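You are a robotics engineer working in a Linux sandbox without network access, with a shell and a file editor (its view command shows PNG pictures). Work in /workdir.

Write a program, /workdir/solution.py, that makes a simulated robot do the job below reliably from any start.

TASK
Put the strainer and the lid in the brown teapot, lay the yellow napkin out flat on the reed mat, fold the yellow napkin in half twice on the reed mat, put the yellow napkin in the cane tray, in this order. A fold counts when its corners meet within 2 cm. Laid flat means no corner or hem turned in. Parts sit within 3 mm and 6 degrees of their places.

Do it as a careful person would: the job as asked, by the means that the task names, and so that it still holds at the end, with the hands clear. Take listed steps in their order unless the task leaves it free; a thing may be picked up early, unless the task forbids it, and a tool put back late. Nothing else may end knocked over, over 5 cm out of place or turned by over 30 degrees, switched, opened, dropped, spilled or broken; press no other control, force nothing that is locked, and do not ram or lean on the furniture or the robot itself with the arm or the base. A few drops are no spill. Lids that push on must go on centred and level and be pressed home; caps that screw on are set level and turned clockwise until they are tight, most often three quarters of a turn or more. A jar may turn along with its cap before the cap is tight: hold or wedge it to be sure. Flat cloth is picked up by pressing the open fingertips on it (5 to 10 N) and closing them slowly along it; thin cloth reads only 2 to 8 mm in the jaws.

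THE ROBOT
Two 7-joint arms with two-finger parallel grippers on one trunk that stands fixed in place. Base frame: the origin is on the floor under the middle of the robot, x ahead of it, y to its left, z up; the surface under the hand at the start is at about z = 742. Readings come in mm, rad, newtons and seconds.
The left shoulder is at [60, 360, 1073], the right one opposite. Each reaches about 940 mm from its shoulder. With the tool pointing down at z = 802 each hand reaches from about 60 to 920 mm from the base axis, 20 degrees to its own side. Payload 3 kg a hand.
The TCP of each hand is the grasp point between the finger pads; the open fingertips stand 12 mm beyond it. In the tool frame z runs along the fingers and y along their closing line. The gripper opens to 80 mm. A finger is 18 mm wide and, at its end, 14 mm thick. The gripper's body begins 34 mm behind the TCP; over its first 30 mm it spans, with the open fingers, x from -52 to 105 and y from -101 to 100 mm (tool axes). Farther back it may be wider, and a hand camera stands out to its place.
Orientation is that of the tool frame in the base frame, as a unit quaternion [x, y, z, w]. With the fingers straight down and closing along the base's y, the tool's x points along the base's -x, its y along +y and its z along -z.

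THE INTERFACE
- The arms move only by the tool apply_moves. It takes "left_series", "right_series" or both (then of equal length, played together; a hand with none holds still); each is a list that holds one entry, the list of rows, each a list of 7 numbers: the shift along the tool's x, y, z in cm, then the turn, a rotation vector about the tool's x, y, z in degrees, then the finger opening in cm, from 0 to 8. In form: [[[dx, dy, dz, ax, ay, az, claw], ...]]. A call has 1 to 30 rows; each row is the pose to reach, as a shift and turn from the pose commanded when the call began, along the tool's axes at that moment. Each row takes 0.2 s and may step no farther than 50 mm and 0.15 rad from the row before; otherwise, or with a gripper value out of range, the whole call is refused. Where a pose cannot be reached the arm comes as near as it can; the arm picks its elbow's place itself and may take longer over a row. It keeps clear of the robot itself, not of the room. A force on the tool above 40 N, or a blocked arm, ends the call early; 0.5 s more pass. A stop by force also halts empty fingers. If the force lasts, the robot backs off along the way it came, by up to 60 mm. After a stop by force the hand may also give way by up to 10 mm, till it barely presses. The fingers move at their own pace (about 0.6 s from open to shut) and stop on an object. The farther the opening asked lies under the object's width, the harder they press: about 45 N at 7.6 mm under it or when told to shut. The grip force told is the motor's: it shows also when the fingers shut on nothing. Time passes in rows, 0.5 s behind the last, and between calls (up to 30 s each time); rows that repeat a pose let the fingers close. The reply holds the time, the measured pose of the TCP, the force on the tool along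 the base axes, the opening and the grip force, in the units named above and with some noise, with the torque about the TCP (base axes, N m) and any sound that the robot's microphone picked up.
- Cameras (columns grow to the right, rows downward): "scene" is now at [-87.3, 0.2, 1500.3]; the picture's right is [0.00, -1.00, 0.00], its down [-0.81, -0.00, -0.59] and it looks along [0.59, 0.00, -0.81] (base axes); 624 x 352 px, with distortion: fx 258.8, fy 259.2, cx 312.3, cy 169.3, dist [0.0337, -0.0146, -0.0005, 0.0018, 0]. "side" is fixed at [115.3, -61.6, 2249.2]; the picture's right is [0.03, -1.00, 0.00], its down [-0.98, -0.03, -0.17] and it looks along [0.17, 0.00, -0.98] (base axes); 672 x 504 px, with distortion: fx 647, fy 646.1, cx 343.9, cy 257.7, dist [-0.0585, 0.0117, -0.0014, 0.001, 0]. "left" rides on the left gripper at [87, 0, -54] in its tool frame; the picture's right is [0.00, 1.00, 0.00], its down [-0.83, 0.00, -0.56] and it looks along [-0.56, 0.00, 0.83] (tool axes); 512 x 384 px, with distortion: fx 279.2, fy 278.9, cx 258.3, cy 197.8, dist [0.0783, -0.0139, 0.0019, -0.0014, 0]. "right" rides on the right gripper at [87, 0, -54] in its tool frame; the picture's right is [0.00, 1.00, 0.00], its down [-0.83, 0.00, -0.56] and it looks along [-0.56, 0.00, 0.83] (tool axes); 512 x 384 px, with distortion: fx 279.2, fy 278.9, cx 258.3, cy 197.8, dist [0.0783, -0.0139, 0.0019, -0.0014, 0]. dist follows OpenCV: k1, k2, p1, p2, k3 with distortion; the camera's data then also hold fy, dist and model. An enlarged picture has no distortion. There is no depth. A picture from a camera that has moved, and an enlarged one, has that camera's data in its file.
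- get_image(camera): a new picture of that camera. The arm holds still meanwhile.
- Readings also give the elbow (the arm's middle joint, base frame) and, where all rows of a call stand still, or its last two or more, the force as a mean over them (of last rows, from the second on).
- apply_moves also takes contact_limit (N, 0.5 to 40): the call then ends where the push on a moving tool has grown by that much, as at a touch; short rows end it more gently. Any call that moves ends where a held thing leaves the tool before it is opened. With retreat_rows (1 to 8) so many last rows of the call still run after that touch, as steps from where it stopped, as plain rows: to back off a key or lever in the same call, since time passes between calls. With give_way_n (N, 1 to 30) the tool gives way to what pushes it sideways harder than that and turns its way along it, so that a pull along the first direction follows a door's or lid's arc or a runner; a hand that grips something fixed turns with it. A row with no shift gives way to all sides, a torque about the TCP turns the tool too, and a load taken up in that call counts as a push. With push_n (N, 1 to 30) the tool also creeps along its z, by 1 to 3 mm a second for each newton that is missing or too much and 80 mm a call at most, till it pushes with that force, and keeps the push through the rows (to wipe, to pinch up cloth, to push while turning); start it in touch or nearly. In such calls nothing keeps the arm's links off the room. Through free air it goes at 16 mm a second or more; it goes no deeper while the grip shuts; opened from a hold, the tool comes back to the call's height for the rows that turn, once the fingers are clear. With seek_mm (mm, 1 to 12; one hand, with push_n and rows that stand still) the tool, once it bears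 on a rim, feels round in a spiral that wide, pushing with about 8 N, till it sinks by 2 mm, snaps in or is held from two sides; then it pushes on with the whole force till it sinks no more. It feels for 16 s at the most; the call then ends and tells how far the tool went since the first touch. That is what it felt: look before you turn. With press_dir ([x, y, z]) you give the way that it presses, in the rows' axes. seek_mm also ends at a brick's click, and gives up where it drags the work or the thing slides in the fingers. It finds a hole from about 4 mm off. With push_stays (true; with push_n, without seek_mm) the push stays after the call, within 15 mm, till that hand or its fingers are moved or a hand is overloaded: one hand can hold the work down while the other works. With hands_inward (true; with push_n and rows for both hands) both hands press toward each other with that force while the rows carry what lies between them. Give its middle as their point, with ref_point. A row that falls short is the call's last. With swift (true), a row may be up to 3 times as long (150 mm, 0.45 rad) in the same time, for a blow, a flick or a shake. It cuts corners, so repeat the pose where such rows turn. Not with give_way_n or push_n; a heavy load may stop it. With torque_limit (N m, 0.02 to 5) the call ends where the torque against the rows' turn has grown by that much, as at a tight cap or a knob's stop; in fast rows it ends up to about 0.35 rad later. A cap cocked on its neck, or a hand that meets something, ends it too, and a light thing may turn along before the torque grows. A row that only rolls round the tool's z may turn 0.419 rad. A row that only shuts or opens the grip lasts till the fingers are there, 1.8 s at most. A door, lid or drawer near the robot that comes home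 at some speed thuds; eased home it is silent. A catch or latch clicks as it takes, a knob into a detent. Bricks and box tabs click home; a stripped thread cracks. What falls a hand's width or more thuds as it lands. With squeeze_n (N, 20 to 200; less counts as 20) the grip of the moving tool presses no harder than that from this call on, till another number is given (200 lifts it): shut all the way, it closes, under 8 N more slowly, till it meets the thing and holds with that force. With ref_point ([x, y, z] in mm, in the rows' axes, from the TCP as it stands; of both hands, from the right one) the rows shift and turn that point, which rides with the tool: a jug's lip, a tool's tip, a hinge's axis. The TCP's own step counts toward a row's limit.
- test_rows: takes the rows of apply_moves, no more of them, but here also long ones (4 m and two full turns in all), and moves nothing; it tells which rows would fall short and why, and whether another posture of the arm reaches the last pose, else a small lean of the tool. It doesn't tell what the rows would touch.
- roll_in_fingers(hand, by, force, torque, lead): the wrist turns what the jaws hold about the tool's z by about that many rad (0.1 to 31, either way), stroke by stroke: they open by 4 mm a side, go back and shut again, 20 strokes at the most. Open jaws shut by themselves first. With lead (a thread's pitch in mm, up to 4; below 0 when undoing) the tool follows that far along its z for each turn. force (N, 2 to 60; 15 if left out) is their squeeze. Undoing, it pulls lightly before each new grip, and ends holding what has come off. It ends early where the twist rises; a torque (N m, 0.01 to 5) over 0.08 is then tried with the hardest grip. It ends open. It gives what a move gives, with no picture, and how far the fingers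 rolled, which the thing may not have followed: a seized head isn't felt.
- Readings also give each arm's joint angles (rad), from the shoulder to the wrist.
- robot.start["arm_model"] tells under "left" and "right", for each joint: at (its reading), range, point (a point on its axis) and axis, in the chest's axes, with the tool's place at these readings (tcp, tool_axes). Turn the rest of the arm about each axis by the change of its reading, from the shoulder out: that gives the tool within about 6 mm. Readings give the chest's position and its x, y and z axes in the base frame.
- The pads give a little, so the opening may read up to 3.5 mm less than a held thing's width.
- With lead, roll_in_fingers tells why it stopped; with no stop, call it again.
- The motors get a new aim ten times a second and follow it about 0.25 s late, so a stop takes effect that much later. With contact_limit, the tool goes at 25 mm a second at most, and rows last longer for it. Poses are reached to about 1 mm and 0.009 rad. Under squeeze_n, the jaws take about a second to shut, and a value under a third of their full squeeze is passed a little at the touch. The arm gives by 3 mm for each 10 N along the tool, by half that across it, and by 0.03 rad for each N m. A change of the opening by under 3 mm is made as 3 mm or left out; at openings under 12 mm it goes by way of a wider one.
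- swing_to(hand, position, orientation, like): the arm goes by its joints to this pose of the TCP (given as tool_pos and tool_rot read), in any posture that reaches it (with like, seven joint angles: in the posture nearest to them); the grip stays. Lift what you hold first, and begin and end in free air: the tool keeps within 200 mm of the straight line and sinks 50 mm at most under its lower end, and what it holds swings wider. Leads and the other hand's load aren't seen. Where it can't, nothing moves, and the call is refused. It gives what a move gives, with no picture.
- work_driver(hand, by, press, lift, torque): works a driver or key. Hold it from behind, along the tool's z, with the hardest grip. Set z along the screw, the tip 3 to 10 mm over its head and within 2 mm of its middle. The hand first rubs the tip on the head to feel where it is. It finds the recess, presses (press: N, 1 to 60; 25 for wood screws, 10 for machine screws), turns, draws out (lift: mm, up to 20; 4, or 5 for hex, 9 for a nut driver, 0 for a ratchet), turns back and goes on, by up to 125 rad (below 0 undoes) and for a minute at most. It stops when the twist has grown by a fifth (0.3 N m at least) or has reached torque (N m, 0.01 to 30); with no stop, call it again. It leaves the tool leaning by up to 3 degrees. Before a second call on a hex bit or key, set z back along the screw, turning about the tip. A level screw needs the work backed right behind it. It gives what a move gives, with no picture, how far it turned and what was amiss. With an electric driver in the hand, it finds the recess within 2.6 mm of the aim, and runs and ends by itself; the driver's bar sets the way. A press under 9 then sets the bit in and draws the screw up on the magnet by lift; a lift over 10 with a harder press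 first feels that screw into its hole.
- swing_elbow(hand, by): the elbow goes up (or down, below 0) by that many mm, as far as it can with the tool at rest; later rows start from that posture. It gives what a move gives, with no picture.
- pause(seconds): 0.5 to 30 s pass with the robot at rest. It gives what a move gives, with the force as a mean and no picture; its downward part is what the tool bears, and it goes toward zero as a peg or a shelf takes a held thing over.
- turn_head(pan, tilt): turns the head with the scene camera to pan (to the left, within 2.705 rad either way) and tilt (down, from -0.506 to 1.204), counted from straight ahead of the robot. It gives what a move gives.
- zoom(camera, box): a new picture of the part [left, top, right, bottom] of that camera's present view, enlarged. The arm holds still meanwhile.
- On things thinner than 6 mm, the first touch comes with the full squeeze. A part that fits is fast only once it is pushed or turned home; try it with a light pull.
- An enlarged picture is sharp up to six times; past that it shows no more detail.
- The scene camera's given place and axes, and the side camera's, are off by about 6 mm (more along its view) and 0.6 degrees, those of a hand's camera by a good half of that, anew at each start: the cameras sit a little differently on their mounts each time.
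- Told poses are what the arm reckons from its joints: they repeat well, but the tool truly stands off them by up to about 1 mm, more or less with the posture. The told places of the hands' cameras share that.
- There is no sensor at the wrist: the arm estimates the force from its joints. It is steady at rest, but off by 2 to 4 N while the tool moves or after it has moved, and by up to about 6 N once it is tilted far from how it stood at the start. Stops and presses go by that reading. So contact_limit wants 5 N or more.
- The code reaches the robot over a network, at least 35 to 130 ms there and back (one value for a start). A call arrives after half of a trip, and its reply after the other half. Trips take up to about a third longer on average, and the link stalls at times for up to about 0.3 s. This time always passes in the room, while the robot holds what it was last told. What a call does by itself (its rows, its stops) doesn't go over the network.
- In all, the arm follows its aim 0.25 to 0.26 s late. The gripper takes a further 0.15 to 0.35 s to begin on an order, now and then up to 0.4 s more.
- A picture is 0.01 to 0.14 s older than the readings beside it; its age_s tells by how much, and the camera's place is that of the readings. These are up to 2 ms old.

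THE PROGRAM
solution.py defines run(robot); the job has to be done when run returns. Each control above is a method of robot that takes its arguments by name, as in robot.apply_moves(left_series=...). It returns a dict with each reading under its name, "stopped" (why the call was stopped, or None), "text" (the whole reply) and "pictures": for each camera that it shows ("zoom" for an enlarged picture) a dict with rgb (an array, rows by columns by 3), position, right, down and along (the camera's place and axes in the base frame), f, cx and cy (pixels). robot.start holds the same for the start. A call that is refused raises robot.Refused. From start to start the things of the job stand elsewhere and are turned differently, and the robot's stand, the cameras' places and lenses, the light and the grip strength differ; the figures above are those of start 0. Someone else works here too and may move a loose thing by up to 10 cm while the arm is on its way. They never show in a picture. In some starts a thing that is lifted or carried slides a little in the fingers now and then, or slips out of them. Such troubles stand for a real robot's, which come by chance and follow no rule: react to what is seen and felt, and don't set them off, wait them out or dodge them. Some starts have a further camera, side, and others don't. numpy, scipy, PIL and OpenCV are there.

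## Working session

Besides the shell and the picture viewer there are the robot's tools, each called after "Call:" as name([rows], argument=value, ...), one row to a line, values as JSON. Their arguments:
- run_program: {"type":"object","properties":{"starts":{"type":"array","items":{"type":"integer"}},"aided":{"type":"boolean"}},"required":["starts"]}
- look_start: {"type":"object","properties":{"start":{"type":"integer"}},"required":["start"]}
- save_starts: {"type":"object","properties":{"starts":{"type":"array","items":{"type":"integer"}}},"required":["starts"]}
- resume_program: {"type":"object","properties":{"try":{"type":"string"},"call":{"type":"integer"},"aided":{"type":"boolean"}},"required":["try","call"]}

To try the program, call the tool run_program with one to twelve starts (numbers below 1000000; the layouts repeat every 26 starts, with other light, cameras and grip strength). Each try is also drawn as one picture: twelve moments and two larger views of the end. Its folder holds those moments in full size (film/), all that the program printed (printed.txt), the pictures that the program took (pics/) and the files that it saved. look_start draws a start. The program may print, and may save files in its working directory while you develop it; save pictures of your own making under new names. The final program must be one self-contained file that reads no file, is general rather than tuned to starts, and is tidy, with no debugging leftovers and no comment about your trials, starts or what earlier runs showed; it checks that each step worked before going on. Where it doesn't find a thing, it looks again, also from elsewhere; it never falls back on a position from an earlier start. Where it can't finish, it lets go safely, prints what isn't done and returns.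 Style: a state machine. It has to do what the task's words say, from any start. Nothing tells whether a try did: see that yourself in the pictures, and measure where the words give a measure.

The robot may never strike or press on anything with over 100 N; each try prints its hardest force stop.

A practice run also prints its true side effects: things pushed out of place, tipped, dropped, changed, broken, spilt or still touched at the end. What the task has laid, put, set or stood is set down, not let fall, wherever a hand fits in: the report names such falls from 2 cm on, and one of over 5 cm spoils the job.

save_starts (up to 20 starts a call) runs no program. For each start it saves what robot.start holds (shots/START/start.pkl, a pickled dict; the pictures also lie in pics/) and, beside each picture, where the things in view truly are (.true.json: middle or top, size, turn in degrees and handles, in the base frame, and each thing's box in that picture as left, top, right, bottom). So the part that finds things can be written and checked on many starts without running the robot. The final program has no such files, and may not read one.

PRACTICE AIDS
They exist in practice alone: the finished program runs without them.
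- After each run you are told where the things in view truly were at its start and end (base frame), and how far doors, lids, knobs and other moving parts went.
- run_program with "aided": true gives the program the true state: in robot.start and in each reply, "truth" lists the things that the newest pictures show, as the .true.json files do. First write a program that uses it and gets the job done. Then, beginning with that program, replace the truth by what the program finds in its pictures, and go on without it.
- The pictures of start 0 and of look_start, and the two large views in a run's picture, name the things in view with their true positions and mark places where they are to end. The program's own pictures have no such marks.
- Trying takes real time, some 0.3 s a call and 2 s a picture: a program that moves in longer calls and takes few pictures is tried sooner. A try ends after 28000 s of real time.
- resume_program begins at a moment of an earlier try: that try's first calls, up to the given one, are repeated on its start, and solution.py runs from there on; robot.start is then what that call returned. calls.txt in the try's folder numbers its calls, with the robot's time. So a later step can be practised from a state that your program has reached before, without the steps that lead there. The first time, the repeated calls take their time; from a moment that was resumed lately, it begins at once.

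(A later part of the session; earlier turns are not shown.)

```bash
cd /workdir; cat dev/p_cloth.py
```

```text
# ---------------------------------------------------------------- laying the napkin out

CLOTH = 1.5               # mm that one layer stands over the surface
MOST_TILT = 24.0          # beyond it the gripper's body would meet the table
PINCH = 44.0              # opening from which the fingers gather one layer
# Where and how a hand stands on the cloth; out points to the corner that it gathers, if any.
Grip = namedtuple("Grip", "spot yaw tilt claw out", defaults=(PINCH, np.zeros(2)))
# An end of a stretch of edge to hang the napkin by: a "corner", a "tip" or a point of a "hem".
End = namedtuple("End", "point kind")
# The two hands in a line through the middle, this far apart, with the fingers tilted toward each other
# (alike, or left and right); dip lowers the nearer finger of each.
Pair = namedtuple("Pair", "middle angle span tilt dip", defaults=(0.0,))


def moved(pair, by):
    return pair._replace(middle=pair.middle + by)


def blend(first, second, share):
    return Pair(*(a + share * (b - a) for a, b in zip(first, second)))


class ClothWork:
    """What the hands do with cloth."""

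    def see_napkin(self):
        for place in self.table.places(self.napkin_at):
            for _ in range(3):
                hand = self.eyes.go_over(at(place, MAT_Z))
                napkin = self.table.napkin_in(self.eyes.close_up(hand, at(place, MAT_Z), 250), place, 280)
                if not napkin.found:
                    break
                place = self.napkin_at = napkin.middle
                if napkin.whole:
                    return napkin
        raise Stuck("the napkin was not found")

    def work_place(self, room=42):
        """The part of the mat that both hands reach best, no farther than room from its middle."""
        return np.clip([560.0, 0.0], self.table.mat - (room, 0), self.table.mat + room)

    def tilt_to_reach(self, hand, spot, yaw, wanted=0):
        tilts = sorted(range(-40, 21, 2), key=lambda tilt: abs(tilt - wanted))
        return max(tilts, key=lambda tilt: min(self.arms.spare(hand, at(spot, 755), tool(yaw, tilt)), 0))

    def touch(self, grip, above=0.0):
        """The TCP with the fingertips that far above one layer of cloth."""
        return at(grip.spot, self.table.floor(grip.spot) + CLOTH + fingertip_drop(tool(grip.yaw, grip.tilt), 0) + above)

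    def approach(self, grips):
        """The ways from free air down to just above the cloth."""
        gap = grips["left"].spot - grips["right"].spot if len(grips) == 2 else np.zeros(2)
        apart = at(unit(gap), 0) * np.clip(340 - np.linalg.norm(gap), 0, 200) / 2
        ways = {}
        for hand, grip in grips.items():
            rotation, high = tool(grip.yaw, grip.tilt), self.touch(grip, 135) + SIDE[hand] * apart
            ways[hand] = [To(high, self.arms.leaned(hand, high, rotation), grip.claw),
                          To(self.touch(grip, 28), rotation), To(self.touch(grip, 4), step=12)]
        return ways

    def possible(self, ways):
        """True if the ways have room and the arms can go them."""
        return all(self.table.has_room(p, r) for poses in self.arms.trace(ways).values() for p, r, _ in poses) \
            and self.arms.clear(ways)

    def press(self, grips):
        """Presses the fingertips lightly on the cloth and tells at what heights they bear."""
        self.arms.move({h: [To(self.touch(grip, -2), step=3)] for h, grip in grips.items()})
        return {h: self.arms.pose(h)[0][2] for h in grips}

    def lift(self, ways, **options):
        """Slack cloth can feel as if it had left the fingers, so a stopped first lift is taken up again."""
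        return self.arms.move(ways, **options) or self.arms.move(ways, **options)

    def pinch(self, grips):
        """Gathers the top layer at the grips and lifts it a little. True if every hand has cloth."""
        arms = self.arms
        if not arms.move(self.approach(grips)):
            return False
        z = {h: bearing - 1.1 - 1.5 * min(self.misses, 2) for h, bearing in self.press(grips).items()}
        arms.move({h: [To(at(g.spot, z[h]), claw=0.0), To(at(g.spot - g.out * g.claw / 2, z[h]), step=12)] for h, g in grips.items()})
        arms.move({h: [To()] for h in grips})
        self.lift({h: [To(at(arms.aim[h][0], z[h] + 40), step=14)] for h in grips})
        self.misses = 0 if all(arms.opening(h) > 0.8 for h in grips) else self.misses + 1
        return not self.misses

    def put_down(self, hands):
        """Lowers whatever cloth the hands have and lets it go."""
        arms = self.arms
        hands = [h for h in hands if arms.claw[h] == 0]
        if hands:
            spots = {h: arms.aim[h][0][:2] for h in hands}
            arms.move({h: [To(at(p, self.table.floor(p) + 26 + 14 * self.table.in_tray(p, 30)), step=35)] for h, p in spots.items()})
            arms.move({h: [To(claw=PINCH), To()] for h in hands})
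            self.napkin_at = np.mean(list(spots.values()), 0)

    def stop(self, hand, spot, rotation, above, claw, step):
        """A stop with the fingertips that far above what the cloth lies on."""
        z = self.table.floor(spot) + above
        rotation = self.arms.leaned(hand, at(spot, z + FINGERTIP), rotation, 8)
        return To(at(spot - FINGERTIP * rotation[:2, 2], z + fingertip_drop(rotation, claw)), rotation, float(claw), step)

    def pair_stop(self, pair, above, claw=0.0, step=35.0):
        stops = {}
        for hand, least in zip(HANDS, np.broadcast_to(pair.tilt, 2)):
            spot, yaw = pair.middle + SIDE[hand] * along(pair.angle) * pair.span / 2, pair.angle + 90 + 90 * SIDE[hand]
            tilt = max(np.arange(least, MOST_TILT + 1, 2), key=lambda t: min(self.arms.spare(hand, at(spot, 755), tool(yaw, t)), -8))
            stops[hand] = self.stop(hand, spot, turn(at(along(pair.angle), 0), -pair.dip) @ tool(yaw, tilt), above, claw, step)
        return stops

    def pair_approach(self, pair, claw):
        """The stops from free air down to just above the cloth."""
        return [self.pair_stop(pair._replace(span=340), 125, claw, 45), self.pair_stop(pair, 80, claw, 45),
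                self.pair_stop(pair, 32, claw), self.pair_stop(pair, 6, claw, 14)]

    @staticmethod
    def joined(stops):
        return {hand: [stop[hand] for stop in stops] for hand in HANDS}

    def slide_ways(self, middle, angle, by, turn_by, step):
        """The ways to slide the napkin under both hands, pressed on it about that middle; None if there are none."""
        for span, tilt in ((215, 0), (175, 8), (135, 14)):
            pair = Pair(middle + along(angle) * (215 - span) / 2 * (turn_by == 0), angle, span, tilt)
            end = pair._replace(middle=pair.middle + by, angle=angle + turn_by)
            pairs = [blend(pair, end, share) for share in np.linspace(0, 1, 3 + int(abs(turn_by) / 15))]
            stops = self.pair_approach(pair, 14.0) + [self.pair_stop(pair, -0.4, 14.0, 3)]
            stops += [self.pair_stop(p, -0.4, 14.0, step) for p in pairs[1:]] + [self.pair_stop(pairs[-1], 30, 14.0, 15)]
            if self.possible(self.joined(stops)):
                return self.joined(stops)
        return None

    def slide(self, middle, angle, by, turn_by=0.0, step=14.0):
        ways = self.slide_ways(middle, angle, by, turn_by, step)
        if ways is None or not self.arms.move(ways):
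            return False
        self.napkin_at = self.napkin_at + by
        return True


class SpreadStates(ClothWork):
    """The napkin is hung by one point or by a stretch of its edge and drawn out onto the mat."""

    def spread(self):
        self.undo("lay the napkin out flat")
        self.napkin = self.see_napkin()
        return self.smooth if self.napkin.area > 0.84 * NAPKIN ** 2 else self.choose_hanging

    def choose_hanging(self):
        self.count("spreading the napkin", 30)
        napkin = self.napkin
        self.cures[:] = 0
        self.stalls = 0 if napkin.area > self.widest + 2500 else self.stalls + 1
        self.widest = max(self.widest, napkin.area)
        if self.held and self.stalls < 4 or napkin.area > 0.45 * NAPKIN ** 2 and self.stalls == 0:
            for _, first, second in sorted(self.stretches(napkin), key=lambda found: -found[0])[:7]:
                for grips, ways, ends in self.lay_plans(napkin, first, second):
                    if self.possible({h: way + ways[h] for h, way in self.approach(grips).items()}):
                        self.plan = grips, ways, ends
                        return self.lay
        self.stalls, self.widest = 0, 0.0
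        return self.drag

    def drag(self):
        """Hangs the napkin by one corner and draws it out lengthwise, so that further corners show."""
        arms, napkin, table = self.arms, self.napkin, self.table
        corners = [c for c in napkin.corners if c.checked > 0.04 and not self.was_held(c.tip)]
        tips = sorted(napkin.edge[napkin.tips()], key=lambda p: -dist(p, napkin.middle) + self.chance.normal(0, 12))
        spots = [(c.tip, c.inward) for c in sorted(corners, key=lambda c: -c.checked)] + [(p, napkin.inward(p)) for p in tips]
        for tip, inward in spots:
            spot = tip + (28 + 12 * min(self.misses, 3)) * inward
            hand = HANDS[int(arms.spare("left", at(spot, 755), tool(0)) < -30)]
            start = np.array([min(self.work_place()[0], 600), max(table.mat[1] - 150, -230 if hand == "left" else -500)])
            path = [at(start + (0, y), z) for y, z in ((0, 1140), (110, 1070), (260, 900), (370, 790), (430, 761))]
            yaw, last = min(((heading(inward) + 90 + k, k) for k in (0, 180)), key=lambda y: max(
                abs(arms.roll(hand, spot, y[0])), abs(arms.roll(hand, path[0], y[1])), abs(arms.roll(hand, path[-1], y[1]))))
            grip = Grip(spot, yaw, self.tilt_to_reach(hand, spot, yaw))
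            if not table.has_room(self.touch(grip), tool(yaw, grip.tilt)):
                continue
            aside = self.eyes.parked(other(hand), max((spot, path[0], path[-1]), key=lambda p: -SIDE[hand] * p[1]))
            arms.travel({hand: self.approach({hand: grip})[hand][0], other(hand): aside})
            way = [To(p, arms.leaned(hand, p, tool(y))) for p, y in zip([at(spot, 980)] + path, [yaw] + 5 * [last])]
            laid = self.pinch({hand: grip}) and arms.move({hand: way[:2]}, rest=2) and arms.move({hand: way[2:]})
            self.put_down([hand])
            if laid:
                self.napkin_at, self.held = start + (0, 240), [start + (0, 440)]
            return self.spread
        raise Stuck("the napkin lies where no hand can take it")

    def was_held(self, point):
        return any(dist(point, held) < 60 for held in self.held)

    def stretches(self, napkin):
        """Stretches of edge to hang the napkin by, with the cloth to their left, as (merit, end, end)."""
        edge, count, hems = napkin.edge, len(napkin.edge), napkin.hems()
        corners = [c for c in napkin.corners if c.checked > 0.045]
        ends = [End(c.tip, "corner") for c in corners]
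        ends += [End(p, "tip") for p in edge[napkin.tips()] if all(dist(p, c.tip) > 30 for c in corners)]
        pairs = [(a, b) for a in ends for b in ends if 185 < dist(a.point, b.point) < 335]
        for corner in corners:
            for leg, order in zip(corner.legs, (1, -1)):
                if len(leg) > 140:
                    pairs.append((End(corner.tip, "corner"), End(leg[np.clip(len(leg) - 30, 130, 235)], "hem"))[::order])
        for a, b in pairs:
            length, off = dist(a.point, b.point), (edge - a.point) @ across(unit(b.point - a.point))
            i, j = (np.linalg.norm(edge - end.point, axis=1).argmin() for end in (a, b))
            between = (i + np.arange((j - i) % count)) % count
            if off[between].min() < -28 or off.max() < 70 or len(between) > 1.5 * length:
                continue
            held = sum(self.was_held(end.point) for end in (a, b))
            merit = 170 * hems[between].mean() + sum({"corner": 55, "hem": 35, "tip": 0}[end.kind] for end in (a, b))
            merit += -0.45 * abs(length - 285) + off.min().clip(-60) + 0.1 * off.max() + (0, 10, -200)[held]
            yield merit + self.chance.normal(0, 1 + 18 * self.stalls), a, b

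    def lay_plans(self, napkin, first, second):
        """The ways to take this stretch with both hands and lay it, the handiest first."""
        direction = unit(second.point - first.point)
        inward, spots = across(direction), []
        for end, toward in ((first, direction), (second, -direction)):
            spots.append((end.point + {"corner": 21 * (toward + inward), "hem": 16 * inward,
                                       "tip": 24 * napkin.inward(end.point)}[end.kind], end.kind, -unit(toward + inward)))
        options = []
        for left, right in (spots, spots[::-1]):
            angle = 90 + wrap(heading(left[0] - right[0]) - 90)
            far = np.sign(inward @ along(angle - 90))
            for wanted in (0, 14) if dist(left[0], right[0]) > 200 else (14, 20):
                grips = {}
                for hand, (spot, kind, out) in zip(HANDS, (left, right)):
                    yaw = angle - 90 - SIDE[hand] * (90 + 45 * far * (kind != "hem"))
                    grips[hand] = Grip(spot, yaw, self.tilt_to_reach(hand, spot, yaw, wanted), PINCH, out * (kind == "corner"))
                if abs(angle - 90) < 112:
                    options.append((abs(angle - 90) + wanted, grips, far, wanted))
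        for _, grips, far, wanted in sorted(options, key=lambda option: option[0]):
            yield (grips, *self.lay_ways(grips, far, wanted))

    def lay_ways(self, grips, far, tilt):
        """From the grips up to the hang and down onto the mat; far tells on which side the cloth trails."""
        left, right = (grips[h].spot - grips[h].out * PINCH / 2 for h in HANDS)
        angle, span, place = 90 + wrap(heading(left - right) - 90), dist(left, right), self.work_place()
        depth = 35.0 if any(g.out.any() for g in grips.values()) else 18.0
        hang, x_end = MAT_Z + NAPKIN - depth, place[0] - far * (NAPKIN / 2 - depth)
        x_start = np.clip(place[0] + 220 * far, 310, 810)
        turns = np.linspace([*(left + right) / 2, MAT_Z + 160, angle], [x_start, place[1], MAT_Z + 345, 90], 5)
        stops = [(v[:3], v[3], 49.0) for v in turns] + [(np.array([x, place[1], z]), 90, step) for x, z, step in (
            (x_start, hang + 22, 20), (x_start - 90 * far, hang - 40, 38), (x_end + 110 * far, MAT_Z + 90, 38),
            (x_end + 40 * far, MAT_Z + 30, 38))]
        ways, ends = {}, {}
        for hand, grip in grips.items():
            yaw, spot = grip.yaw - angle + 90, np.array([x_end, place[1] + SIDE[hand] * span / 2])
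            ends[hand] = end = Grip(spot, yaw, self.tilt_to_reach(hand, spot, yaw, tilt), PINCH, turn(UP, 90 - angle)[:2, :2] @ grip.out)
            points = [(middle + SIDE[hand] * at(along(a), 0) * span / 2, a, step) for middle, a, step in stops]
            ways[hand] = [To(p, self.arms.leaned(hand, p, tool(a - 90 + yaw, tilt)), step=step) for p, a, step in points]
            ways[hand].append(To(self.touch(end, 3), tool(yaw, end.tilt), step=15))
        return ways, ends

    def lay(self):
        arms, (grips, ways, ends) = self.arms, self.plan
        self.held = [grip.spot for grip in grips.values()]
        if not (self.pinch(grips) and arms.move(ways)):
            self.put_down(HANDS)
            return self.spread
        z = self.press(ends)
        arms.move({h: [To(at(g.spot, z[h] - (0.8 if g.out.any() else -3)), claw=PINCH + 8),
                       To(at(g.spot + g.out * (PINCH / 2 + 4), z[h] - (0.8 if g.out.any() else -3)), step=9)] for h, g in ends.items()})
        self.napkin_at, self.held = self.work_place(), [g.spot + 30 * g.out for g in ends.values()]
        return self.spread

    def smooth(self):
        """Works on the worst corner or hem until the napkin lies flat, square and well within the mat."""
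        self.count("smoothing the napkin", 50)
        flaws, leeway = self.napkin.flaws(), self.tries["smoothing the napkin"] / 6
        excess = np.array([flaw.size for flaw in flaws]) - 1.5 * self.cures - leeway
        self.quad, self.worst = np.array([flaw.point for flaw in flaws[::2]]), int(excess.argmax())
        self.flaw = flaws[self.worst]
        astray = not self.table.on_mat(self.quad, 2 * leeway - 2).all() or dist(self.quad.mean(0), self.work_place()) > 70
        slack = self.slackest()[0] - 1.5 * self.tries["drawing the napkin taut"]
        if self.tries["smoothing the napkin"] % 13 == 0 and max(excess.max(), slack) > 3:
            return self.lay_again
        if slack > 18 and not astray:
            return self.tauten if self.tries["drawing the napkin taut"] < 2 else self.lay_again
        if excess.max() > 0:
            cures = (self.iron, self.comb) if self.flaw.size < 5 + 4 * (self.worst % 2) else (self.comb, self.iron)
            cure = (*cures, *cures, self.lay_again)[self.cures[self.worst]]
            return self.centre if astray and cure == self.iron else cure
        if astray:
            return self.centre
        if slack > 0:
            return self.tauten
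        self.done("lay the napkin out flat")
        return self.fold_once

    def slackest(self):
        """By how many mm the side or diagonal that is most amiss is too short, and the corners at its ends."""
        quad = self.quad
        sides = [(NAPKIN - 6 - dist(quad[k], quad[k - 1]), [k, k - 1]) for k in range(4)]
        diagonals = [((dist(*quad[1 - k::2]) - dist(*quad[k::2])) / 2 - 3, [k + 2, k]) for k in range(2)]
        return max(sides + diagonals)

    def tauten(self):
        """Draws those two corners apart, a little too far, since the cloth springs back."""
        self.count("drawing the napkin taut", 20)
        slack, ends = self.slackest()
        spots = [corner + 40 * unit(self.quad.mean(0) - corner) for corner in self.quad[ends]]
        for left, right in sorted((spots, spots[::-1]), key=lambda hands: hands[1][1] - hands[0][1]):
            pair = Pair((left + right) / 2, 90 + wrap(heading(left - right) - 90), dist(left, right), 0)
            wide = pair._replace(span=pair.span + slack + 13)
            ways = self.joined(self.pair_approach(pair, 14.0) + [self.pair_stop(p, -1, 14.0, 3) for p in (pair, wide)]
                               + [self.pair_stop(wide, 30, 14.0, 10)])
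            if self.possible(ways):
                self.arms.move(ways)
                break
        return self.spread

    def lay_again(self):
        """Has the napkin hung by the corners that lie well."""
        self.held, self.stalls, self.widest = [self.flaw.point] * 2, 0, 0.0
        del self.tries["drawing the napkin taut"]
        return self.choose_hanging

    def crosswise(self):
        """The heading of the line from the napkin's right side to its left."""
        return heading(self.quad[2:].sum(0) - self.quad[:2].sum(0))

    def centre(self):
        """Draws the napkin by its leading end to where it is worked on."""
        middle, angle = self.quad.mean(0), self.crosswise()
        by, forward = self.work_place() - middle, along(angle - 90)
        lead = 85 * forward * (unit(by) @ forward)
        drawn = abs(90 - angle) > 10 and self.slide(middle + lead, angle, by + turn(UP, 90 - angle)[:2, :2] @ lead - lead, 90 - angle) \
            or self.slide(middle + lead, angle, by) or self.slide(middle, 90.0, by)
        return self.spread if drawn else self.lay_again

    def comb(self):
        """Slides the flawed end past the mat's edge, to be drawn back over it, which opens what is tucked under."""
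        flaw, middle, angle = self.flaw, self.quad.mean(0), self.crosswise()
        sign = np.sign(flaw.outward[0])
        edge = self.table.mat[0] + sign * (MAT_HALF + 36 + 2 * np.clip(flaw.size, 0, 34))
        by = np.array([edge - flaw.point[0], self.work_place()[1] - middle[1]])
        if abs(flaw.outward[0]) < 0.4 or not self.slide(middle + 25 * sign * along(angle - 90), angle, by, step=25):
            return self.turn_round
        self.quad = self.quad + by
        self.cures[self.worst] += 1
        self.arms.travel({h: To(self.arms.raised(h, SAFE_HEIGHT)) for h in HANDS})
        return self.centre

    def turn_round(self):
        """Turns the napkin a quarter, so that the flaw comes to the near end."""
        middle, quarter = self.quad.mean(0), int(np.sign(self.flaw.outward[1]))
        by = 90 * quarter + 90 - self.crosswise()
        if self.flaw.outward[0] > -0.4 and any(
                self.slide(middle, angle - by / 2, self.work_place() - middle, by) for angle in (90, 105, 75)):
            self.cures = np.roll(self.cures, 2 * quarter)
        else:
            self.cures[self.worst] += 1
        return self.spread

    def iron(self):
        """One hand holds the napkin down while the other strokes the flaw outward."""
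        arms, (point, direction, _) = self.arms, self.flaw
        start = point - direction * min(2 * dist(point, self.napkin.nearest(point)) + 55, 130)
        end, angle = point + 18 * direction, heading(direction)
        inward = unit(self.napkin.middle - start - 60 * direction)
        for hand, distance in product(HANDS[::1 if direction[1] > 0 else -1], (175, 200) if self.worst % 2 else (185, 230, 270)):
            anchor = start + distance * inward
            grips = {hand: Grip(start, angle + 180, min(self.tilt_to_reach(hand, p, angle + 180) for p in (start, end)), 0.0),
                     other(hand): Grip(anchor, angle, self.tilt_to_reach(other(hand), anchor, angle))}
            ways = self.approach(grips)
            finish = {hand: [To(self.touch(grips[hand]._replace(spot=end)))], other(hand): []}
            if self.possible({h: ways[h] + finish[h] for h in HANDS}):
                if arms.move(ways):
                    z = self.press(grips)[hand] + (1.1 if self.cures[self.worst] < 2 else 0.3)
                    arms.move({other(hand): [To(self.touch(grips[other(hand)], -4.5))],
                               hand: [To(at(start, z + 1)), To(at(start, z)), To(at(end, z), step=14), To(at(end, z + 25), claw=14.0)]})
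                break
        self.cures[self.worst] += 1
        return self.spread
```

```bash
cd /workdir; cat dev/p_eyes.py dev/p_outline.py
```

```text
# ---------------------------------------------------------------- the table and what stands on it

TABLE_Z, MAT_Z, TRAY_Z, TRAY_RIM_Z = 740.0, 742.0, 745.0, 760.0
MAT_HALF = 220.0
TRAY_SIZE = np.array([360.0, 220.0])
MAT = rectangle(np.full(2, 2 * MAT_HALF), blueness)
TRAY = rectangle(TRAY_SIZE, blueness)

# A round thing shows an edge this high over its foot, and is brown or not at the probe's radius.
Round = namedtuple("Round", "edge height probe brown")
MOUTH = Round(circle(26.2, brightness), 77.0, 30.0, True)
SEATED_LID = Round(circle(30.3, darkness), 9.0, 21.0, True)
KNOB = Round(circle(6.0, not_brown), 33.0, 14.0, True)
# A part is gripped this high over its foot, from this opening to this width; seated, its foot is at this z.
Part = namedtuple("Part", "name look height grip claw width seat")
STRAINER = Part("strainer", Round(circle(23.0, brightness), 55.0, 26.0, False), 57.0, 53.0, 80.0, 57.8, 780.0)
LID = Part("lid", Round(circle(30.3, not_brown), 9.0, 21.0, True), 33.0, 30.5, 50.0, 17.0, 830.0)


def find_round(view, thing, near, half, floor, apart_from=None, least=0.45):
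    """The foot of the round thing within half of near, or None; floor gives the height under a place."""
    plan = Plan(view, near, half + 36, floor(near) + thing.height, max(half / 220, 0.7))
    score = match(plan, thing.edge)
    if apart_from is not None:
        score[np.linalg.norm(plan.grid - apart_from, axis=-1) < 70] = 0
    for _ in range(4):
        spot, matched = best_place(plan, score)
        score[np.linalg.norm(plan.grid - spot, axis=-1) < 15] = 0
        middle, fitted = fit_circle(view, thing.edge, at(spot, floor(spot) + thing.height), 0.1)
        ring = np.c_[middle[:2] + thing.probe * thing.edge.normals, np.full(len(thing.edge.normals), middle[2])]
        uv = np.clip(view.pixels(ring), 0, view.size - 1).astype(int)
        brown = np.percentile(not_brown(view.rgb[uv[:, 1], uv[:, 0]]), 30) < -0.2
        if (matched + fitted) / 2 > least and brown == thing.brown:
            return middle - thing.height * UP
    return None


class Eyes:
    """Takes the hand cameras over the table and corrects their pictures."""

    SIGHT_LINE = unit([-0.46, 0.0, 0.89])  # in the tool frame, through a part of the picture clear of the fingers

    def __init__(self, arms):
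        self.arms = arms
        self.errors = {camera: np.zeros(6) for camera in (*HANDS, "scene")}
        self.gains = {camera: np.ones(3) for camera in self.errors}  # they make the mat look grey
        self.lens, self.mount = {}, {}
        for hand in HANDS:
            position, rotation = arms.pose(hand)
            self.lens[hand] = lens = View(arms.robot.start["pictures"][hand])
            self.mount[hand] = (lens.position - position) @ rotation, lens.axes @ rotation

    def view(self, camera):
        picture = self.arms.call("get_image", camera=camera)["pictures"][camera]
        return View(picture, self.gains[camera]).remounted(self.errors[camera])

    def close_up(self, hand, middle, half):
        """An enlarged view of the square about the middle."""
        position, rotation = self.arms.pose(hand)
        lens = copy.copy(self.lens[hand])
        lens.position, lens.axes = position + rotation @ self.mount[hand][0], self.mount[hand][1] @ rotation.T
        uv = np.clip(lens.pixels(middle + half * np.array([[1, 1, 0], [1, -1, 0], [-1, 1, 0], [-1, -1, 0]])), 0, lens.size)
        if np.ptp(uv, axis=0).min() < 40:
            return self.view(hand)
        reply = self.arms.call("zoom", camera=hand, box=[int(v) for v in (*uv.min(0), *uv.max(0))])
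        return View(reply["pictures"]["zoom"], self.gains[hand]).remounted(self.errors[hand])

    def station(self, hand, target, yaw, distance):
        """The pose from which the camera looks at the target as steeply as the arm allows."""
        hinge = at(-across(along(self.arms.bearing(hand, target))), 0)
        stops = []
        for lean in sorted(range(-24, 49, 3), key=abs):
            rotation = turn(hinge, lean) @ tool(yaw, -27)
            stops.append(To(target - rotation @ (self.mount[hand][0] + distance * self.SIGHT_LINE), rotation, 80.0))
        return min(stops, key=lambda stop: max(abs(self.arms.spare(hand, *stop[:2]) - 125), 110))

    def parked(self, hand, clear_of):
        """A pose on the hand's own side, well away from that place."""
        return To(np.array([600.0, SIDE[hand] * max(440, SIDE[hand] * clear_of[1] + 430), 960.0]), tool(-30 * SIDE[hand]), 80.0)

    def go_over(self, target, hand=None, yaw=0.0, distance=430.0):
        """Brings a camera over the target and tells whose it is."""
        hand = hand or HANDS[int(target[1] < -30)]
        stop = self.station(hand, target, yaw, distance)
        self.arms.travel({hand: stop, other(hand): self.parked(other(hand), stop.position)})
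        return hand


class Stuck(Exception):
    """The job cannot go on."""


class Table:
    """Where the mat, the tray and the teapot are."""

    def __init__(self, arms, eyes):
        self.arms, self.eyes = arms, eyes
        self.mat = self.tray = self.pot = None
        self.tray_yaw = 0.0

    def find_mat(self):
        """Finds the mat, and by its edges and its colour sets the hand cameras right."""
        yaws = range(-12, 13, 3)
        for pan, tilt in ((None, None), (0.0, 0.85), (-0.4, 0.75), (0.4, 0.75)):
            if pan is not None:
                self.arms.travel({h: self.eyes.parked(h, [0, 250 * SIDE[h]]) for h in HANDS})
                self.arms.call("turn_head", pan=pan, tilt=tilt)
            middle, _, share = find_rectangle(self.eyes.view("scene"), MAT, at([650, 0], MAT_Z), np.array([550, 750]), yaws)
            if share < 0.55:
                continue
            views = [(h, self.eyes.view(self.eyes.go_over(middle, h, yaw)))
                     for h, yaw in (("right", 0), ("right", 90), ("left", -90), ("left", 0))]
            middle, yaw, _ = find_rectangle(views[0][1], MAT, middle, 320, yaws)
            self.mat, errors, share = calibrate(views, MAT, middle, yaw)
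            if share > 0.8:
                self.eyes.errors.update(errors)
                for hand, view in views:
                    plan = Plan(view, self.mat, 200, MAT_Z, 4.0)
                    red, yellow = np.median(tint(plan.rgb[plan.seen]), 0)
                    self.eyes.gains[hand] = np.exp([-red, 0.0, yellow])
                return
        raise Stuck("the reed mat was not found")

    def find_tray(self):
        """Finds the cane tray beside the mat, and the teapot by its mouth or by what is in it."""
        for shift, yaw in (((0, -350), 90), ((-30, -350), 0), ((-70, -480), 0)):
            near = at(self.mat + shift, TRAY_RIM_Z)
            view = self.eyes.view(self.eyes.go_over(near, "right", yaw))
            middle, self.tray_yaw, share = find_rectangle(view, TRAY, near, 330, range(-30, 31, 3))
            self.tray = middle[:2]
            pot = self.pot_in(view, self.tray, 300)
            self.pot = self.pot if pot is None else pot
            if share > 0.4 and self.pot is not None:
                return
        raise Stuck("the cane tray with the teapot was not found")

    def pot_in(self, view, near, half):
        for thing, z in ((STRAINER.look, STRAINER.seat), (MOUTH, TRAY_Z)):
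            foot = find_round(view, thing, near, half, lambda _: z)
            if foot is not None:
                return foot[:2]
        return None

    def in_tray(self, points, margin=0.0):
        local = (np.asarray(points)[..., :2] - self.tray) @ turn(UP, self.tray_yaw)[:2, :2]
        return (np.abs(local) < TRAY_SIZE / 2 + margin).all(-1)

    def on_mat(self, points, margin=0.0):
        return (np.abs(np.asarray(points)[..., :2] - self.mat) < MAT_HALF + margin).all(-1)

    def floor(self, spot):
        return MAT_Z if self.on_mat(spot, 8) else TRAY_Z if self.in_tray(spot) else TABLE_Z

    def has_room(self, position, rotation):
        """True if the gripper's body keeps clear of the table and the teapot."""
        lowest = position[2] + min(rotation[2] @ (x, y, -34) for x, wide in ((-52, 101), (52, 101), (100, 30)) for y in (-wide, wide))
        x, y, _ = (at(self.pot, position[2] + 34) - position) @ rotation
        return lowest > MAT_Z and np.hypot(max(-52 - x, x - 105, 0), max(abs(y) - 101, 0)) >= np.interp(lowest, (830, 850, 875), (98, 45, 0))

    def places(self, first):
        """Where to look for a thing: where it was last, then all over the table."""
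        shifts = ((70, 340), (0, 0), (0, -350), (250, 300), (-100, 430), (250, -100))
        return ([] if first is None else [first[:2]]) + [self.mat + shift for shift in shifts]

    def napkin_in(self, view, near, half, scale=1.0):
        plan = Plan(view, near, half, self.floor(near) + 1, scale)
        return Outline(plan, self.in_tray(plan.grid, 12))


# ---------------------------------------------------------------- seeing the napkin

NAPKIN = 290.0
HEM_INSET = 28.0          # mm between a hem and the check line beside it
# Where the edge should be, the way out from there, and by how many mm it falls shorter than a flat edge may.
Flaw = namedtuple("Flaw", "point outward size")


def tint(rgb):
    """Red over green and green over blue, as logarithms: shading drops out of both."""
    light = np.log(rgb + 4)
    return light[..., :2] - light[..., 1:]


def disc(radius):
    return cv2.getStructuringElement(cv2.MORPH_ELLIPSE, (2 * int(radius) + 1,) * 2)


def line_through(points):
    """A point of the line that fits best, and its direction from the first point to the last."""
    middle = points.mean(0)
    direction = np.linalg.svd(points - middle, full_matrices=False)[2][0]
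    return middle, direction * np.sign(direction @ (points[-1] - points[0]))


def crossing(one, other):
    (p, d), (q, e) = one, other
    return p + d * ((q - p) @ across(e)) / (d @ across(e))


class Corner:
    """A tip of the outline with the two stretches of edge that leave it, one point a millimetre."""

    def __init__(self, tip, legs, directions, checked):
        self.tip, self.legs, self.directions, self.checked = tip, legs, directions, checked
        self.inward = unit(directions[0] + directions[1])


class Outline:
    """The napkin in a plan: its edge (one point a millimetre, anticlockwise), check lines and corners."""

    def __init__(self, plan, on_cane):
        self.plan = plan
        red, yellow = np.moveaxis(cv2.GaussianBlur(tint(plan.rgb), (0, 0), 0.7), -1, 0)
        pure = ((yellow > np.where(on_cane, 0.66, 0.56)) & (red > 0.03) & (red < 0.25) & plan.seen).astype(np.uint8)
        pure = cv2.morphologyEx(pure, cv2.MORPH_OPEN, disc(2 / plan.scale))
        cloth = np.where(on_cane, yellow > 0.58, (yellow + 2 * red > 0.55) & (yellow > 0.22))
        cloth &= plan.seen & (cv2.dilate(pure, disc(9 / plan.scale)) > 0)
        cloth = cv2.morphologyEx(cloth.astype(np.uint8), cv2.MORPH_CLOSE, disc(2 / plan.scale))
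        rims = cv2.findContours(cloth, cv2.RETR_EXTERNAL, cv2.CHAIN_APPROX_NONE)[0]
        rim = max(rims, key=cv2.contourArea, default=None)
        self.area = 0.0 if rim is None else cv2.contourArea(rim) * plan.scale ** 2
        self.found = self.area > 3000
        if not self.found:
            return
        self.mask = cv2.drawContours(np.zeros_like(cloth), [rim], -1, 1, -1)
        self.whole = bool(cv2.erode(plan.seen.astype(np.uint8), disc(3), borderValue=0)[self.mask > 0].all())
        self.middle = plan.points(np.argwhere(self.mask)[:, ::-1]).mean(0)
        self.lines = ((red - np.median(red[self.mask > 0])) * cv2.erode(self.mask, disc(2))).astype(np.float32)
        edge = gaussian_filter1d(plan.points(rim[:, 0]), 1.5, axis=0, mode="wrap")
        if cv2.contourArea(edge.astype(np.float32), True) < 0:
            edge = edge[::-1]
        edge = np.r_[edge, edge[:1]]
        walked = np.r_[0, np.cumsum(np.linalg.norm(np.diff(edge, axis=0), axis=1))]
        self.edge = np.stack([np.interp(np.arange(int(walked[-1])), walked, c) for c in edge.T], -1)
        self.corners = self.find_corners()

    def sample(self, image, points):
        uv = self.plan.pixels(points).astype(np.float32).reshape(-1, np.shape(points)[-2], 2)
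        return cv2.remap(image, uv[..., 0], uv[..., 1], cv2.INTER_LINEAR).reshape(np.shape(points)[:-1])

    def bends(self, reach):
        """The turn of the edge at each point, in degrees; positive where it juts out."""
        ahead, behind = np.roll(self.edge, -reach, 0) - self.edge, self.edge - np.roll(self.edge, reach, 0)
        return wrap(np.degrees(np.arctan2(ahead[:, 1], ahead[:, 0]) - np.arctan2(behind[:, 1], behind[:, 0])))

    def line_beside(self, start, direction, inward, length):
        """How plainly a check line runs beside this stretch of edge, as it does beside a hem."""
        steps, depths = np.arange(5.0, length, 2), np.arange(10, 46)
        best, inset = 0.0, 0
        for slant in np.linspace(-0.12, 0.12, 5):
            deep = depths[:, None] + slant * (steps - steps.mean())
            strips = [self.sample(self.lines, start + steps[:, None] * direction + (deep + shift)[..., None] * inward)
                      for shift in (-7, 0, 7)]
            crest = np.percentile(strips[1], 25, axis=1) - np.maximum(*(np.median(s, axis=1) for s in strips[::2]))
            if crest.max() > best:
                best, inset = crest.max(), depths[crest.argmax()]
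        return best * np.interp(abs(inset - HEM_INSET), (5, 12), (1, 0))

    def find_corners(self):
        count, sharp, gentle = len(self.edge), self.bends(16), np.abs(self.bends(18))
        corners = []
        for i in np.flatnonzero((sharp > 45) & (sharp >= maximum_filter1d(sharp, 31, mode="wrap"))):
            legs, lines = [], []
            for sign in (1, -1):
                index = (i + sign * np.arange(min(300, count // 2))) % count
                kink = gentle[index] * (np.arange(len(index)) > 26)
                first = int(np.argmax(kink > 24)) if (kink > 24).any() else len(index) - 1
                legs.append(self.edge[index[:first + int(np.argmax(kink[first:first + 22])) + 1]])
                lines.append(line_through(legs[-1][5:45]))
            directions = [line[1] for line in lines]
            square = abs(directions[0] @ directions[1]) < 0.35
            tip = crossing(*lines) if square else self.edge[i]
            checked = min(self.line_beside(tip, directions[k], directions[1 - k], min(len(legs[k]), 55)) for k in (0, 1))
            corners.append(Corner(tip, legs, directions, checked if square and dist(tip, self.edge[i]) < 10 else 0.0))
        return corners

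    def tips(self):
        """The places on the edge where it juts out."""
        bends = self.bends(30)
        return np.flatnonzero((bends > 22) & (bends >= maximum_filter1d(bends, 41, mode="wrap")))

    def hems(self):
        """For each point of the edge, whether it runs straight with a check line beside it."""
        count, straight = len(self.edge), np.abs(self.bends(24)) < 28
        plain = np.zeros(count, bool)
        for i in np.flatnonzero(straight)[::8]:
            index = np.arange(i - 22, i + 23) % count
            middle, direction = line_through(self.edge[index])
            plain[index] |= self.line_beside(middle - 25 * direction, direction, across(direction), 46) > 0.045
        return plain

    def box(self):
        """The middle of the smallest rectangle round it, and its short and long side as vectors."""
        points = cv2.boxPoints(cv2.minAreaRect(self.edge.astype(np.float32))).astype(float)
        return (points.mean(0), *sorted([points[1] - points[0], points[2] - points[1]], key=np.linalg.norm))

    def quad(self):
        """The four corners that the sides point to, anticlockwise, whatever became of the tips."""
        box = cv2.boxPoints(cv2.minAreaRect(self.edge.astype(np.float32))).astype(float)
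        box = box[np.argsort([heading(p - self.middle) for p in box])]
        for _ in range(3):
            sides = []
            for a, b in zip(box, np.roll(box, -1, 0)):
                direction = unit(b - a)
                share, off = (self.edge - a) @ direction / dist(a, b), (self.edge - a) @ across(direction)
                near = (np.abs(share - 0.5) < 0.33) & (np.abs(off) < 45)
                sides.append(line_through(self.edge[near][np.argsort(share[near])]) if near.sum() > 20 else (a, direction))
            box = np.array([crossing(sides[k - 1], sides[k]) for k in range(4)])
        return box

    def lengthwise(self):
        """Its corners as near right, far right, far left and near left, with a long side leading from the first."""
        quads = [np.roll(self.quad(), k, 0) for k in range(4)]
        quad = max(quads, key=lambda q: (dist(q[0], q[1]) > 0.75 * NAPKIN, q[1, 0] - q[0, 0]))
        tips = [min((c.tip for c in self.corners), key=lambda tip: dist(tip, p), default=p) for p in quad]
        return np.array([tip if dist(tip, p) < 16 else p for tip, p in zip(tips, quad)])

    def hem_course(self, a, b):
        """Where the hem from a to b should run, going by the check line beside it, and by how much the edge falls short."""
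        direction, steps, depths = unit(b - a), np.arange(-9.0, dist(a, b) + 9, 3), np.arange(-25.0, 60)
        probes = a + steps[:, None, None] * direction + depths[:, None] * across(direction)
        lines = median_filter(self.sample(self.lines, probes), (9, 1)) * (np.abs(depths - HEM_INSET) < 19)
        powers, weights = np.vander(steps / NAPKIN - 0.5, 4), lines.max(1).clip(0, 0.08) * 12
        fit = least_squares(lambda c: np.r_[weights * (powers @ c - depths[lines.argmax(1)]), c[:3] / 40],
                            [0, 0, 0, HEM_INSET], loss="cauchy", f_scale=2.0)
        margins = powers @ fit.x - depths[(self.sample(self.mask, probes) | (depths > 58)).argmax(1)]
        inset = np.clip(np.percentile(margins, 75), HEM_INSET - 3, HEM_INSET + 3)
        course = a + steps[:, None] * direction + (powers @ fit.x - inset)[:, None] * across(direction)
        return course, inset - margins * (np.median(weights) > 0.3)

    def flaws(self):
        """What is amiss at each corner (near right, far right, far left, near left) and along the hem after it."""
        quad = self.quad()
        quad = np.roll(quad, -int(np.argmin(quad.sum(1))), 0)
        courses, shortfalls = zip(*(self.hem_course(a, b) for a, b in zip(quad, np.roll(quad, -1, 0))))
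        quad = np.array([crossing(line_through(courses[k - 1][-8:]), line_through(courses[k][:8])) for k in range(4)])
        missing = [max(-cv2.pointPolygonTest(self.edge.astype(np.float32), p.tolist(), True), 0) for p in quad]
        flaws = []
        for k, (corner, course) in enumerate(zip(quad, courses)):
            ends = k, (k + 1) % 4
            clear = np.all([(course - quad[i]) @ unit(quad[j] - quad[i]) > 15 + 1.5 * missing[i] for i, j in (ends, ends[::-1])], 0)
            shortfall = gaussian_filter1d(shortfalls[k], 1.0) * clear
            blunt = self.bends(11)[np.linalg.norm(self.edge - corner, axis=1) < missing[k] + 14].max(initial=0) < 60
            flaws.append(Flaw(corner, unit(corner - self.middle), missing[k] - (8 if blunt else 10)))
            flaws.append(Flaw(course[shortfall.argmax()], -across(unit(course[-1] - course[0])), shortfall.max() - 10))
        return flaws

    def inward(self, tip):
        return unit(self.edge[np.linalg.norm(self.edge - tip, axis=1) < 40].mean(0) - tip)

    def nearest(self, point):
        return self.edge[np.argmin(np.linalg.norm(self.edge - point, axis=1))]
```

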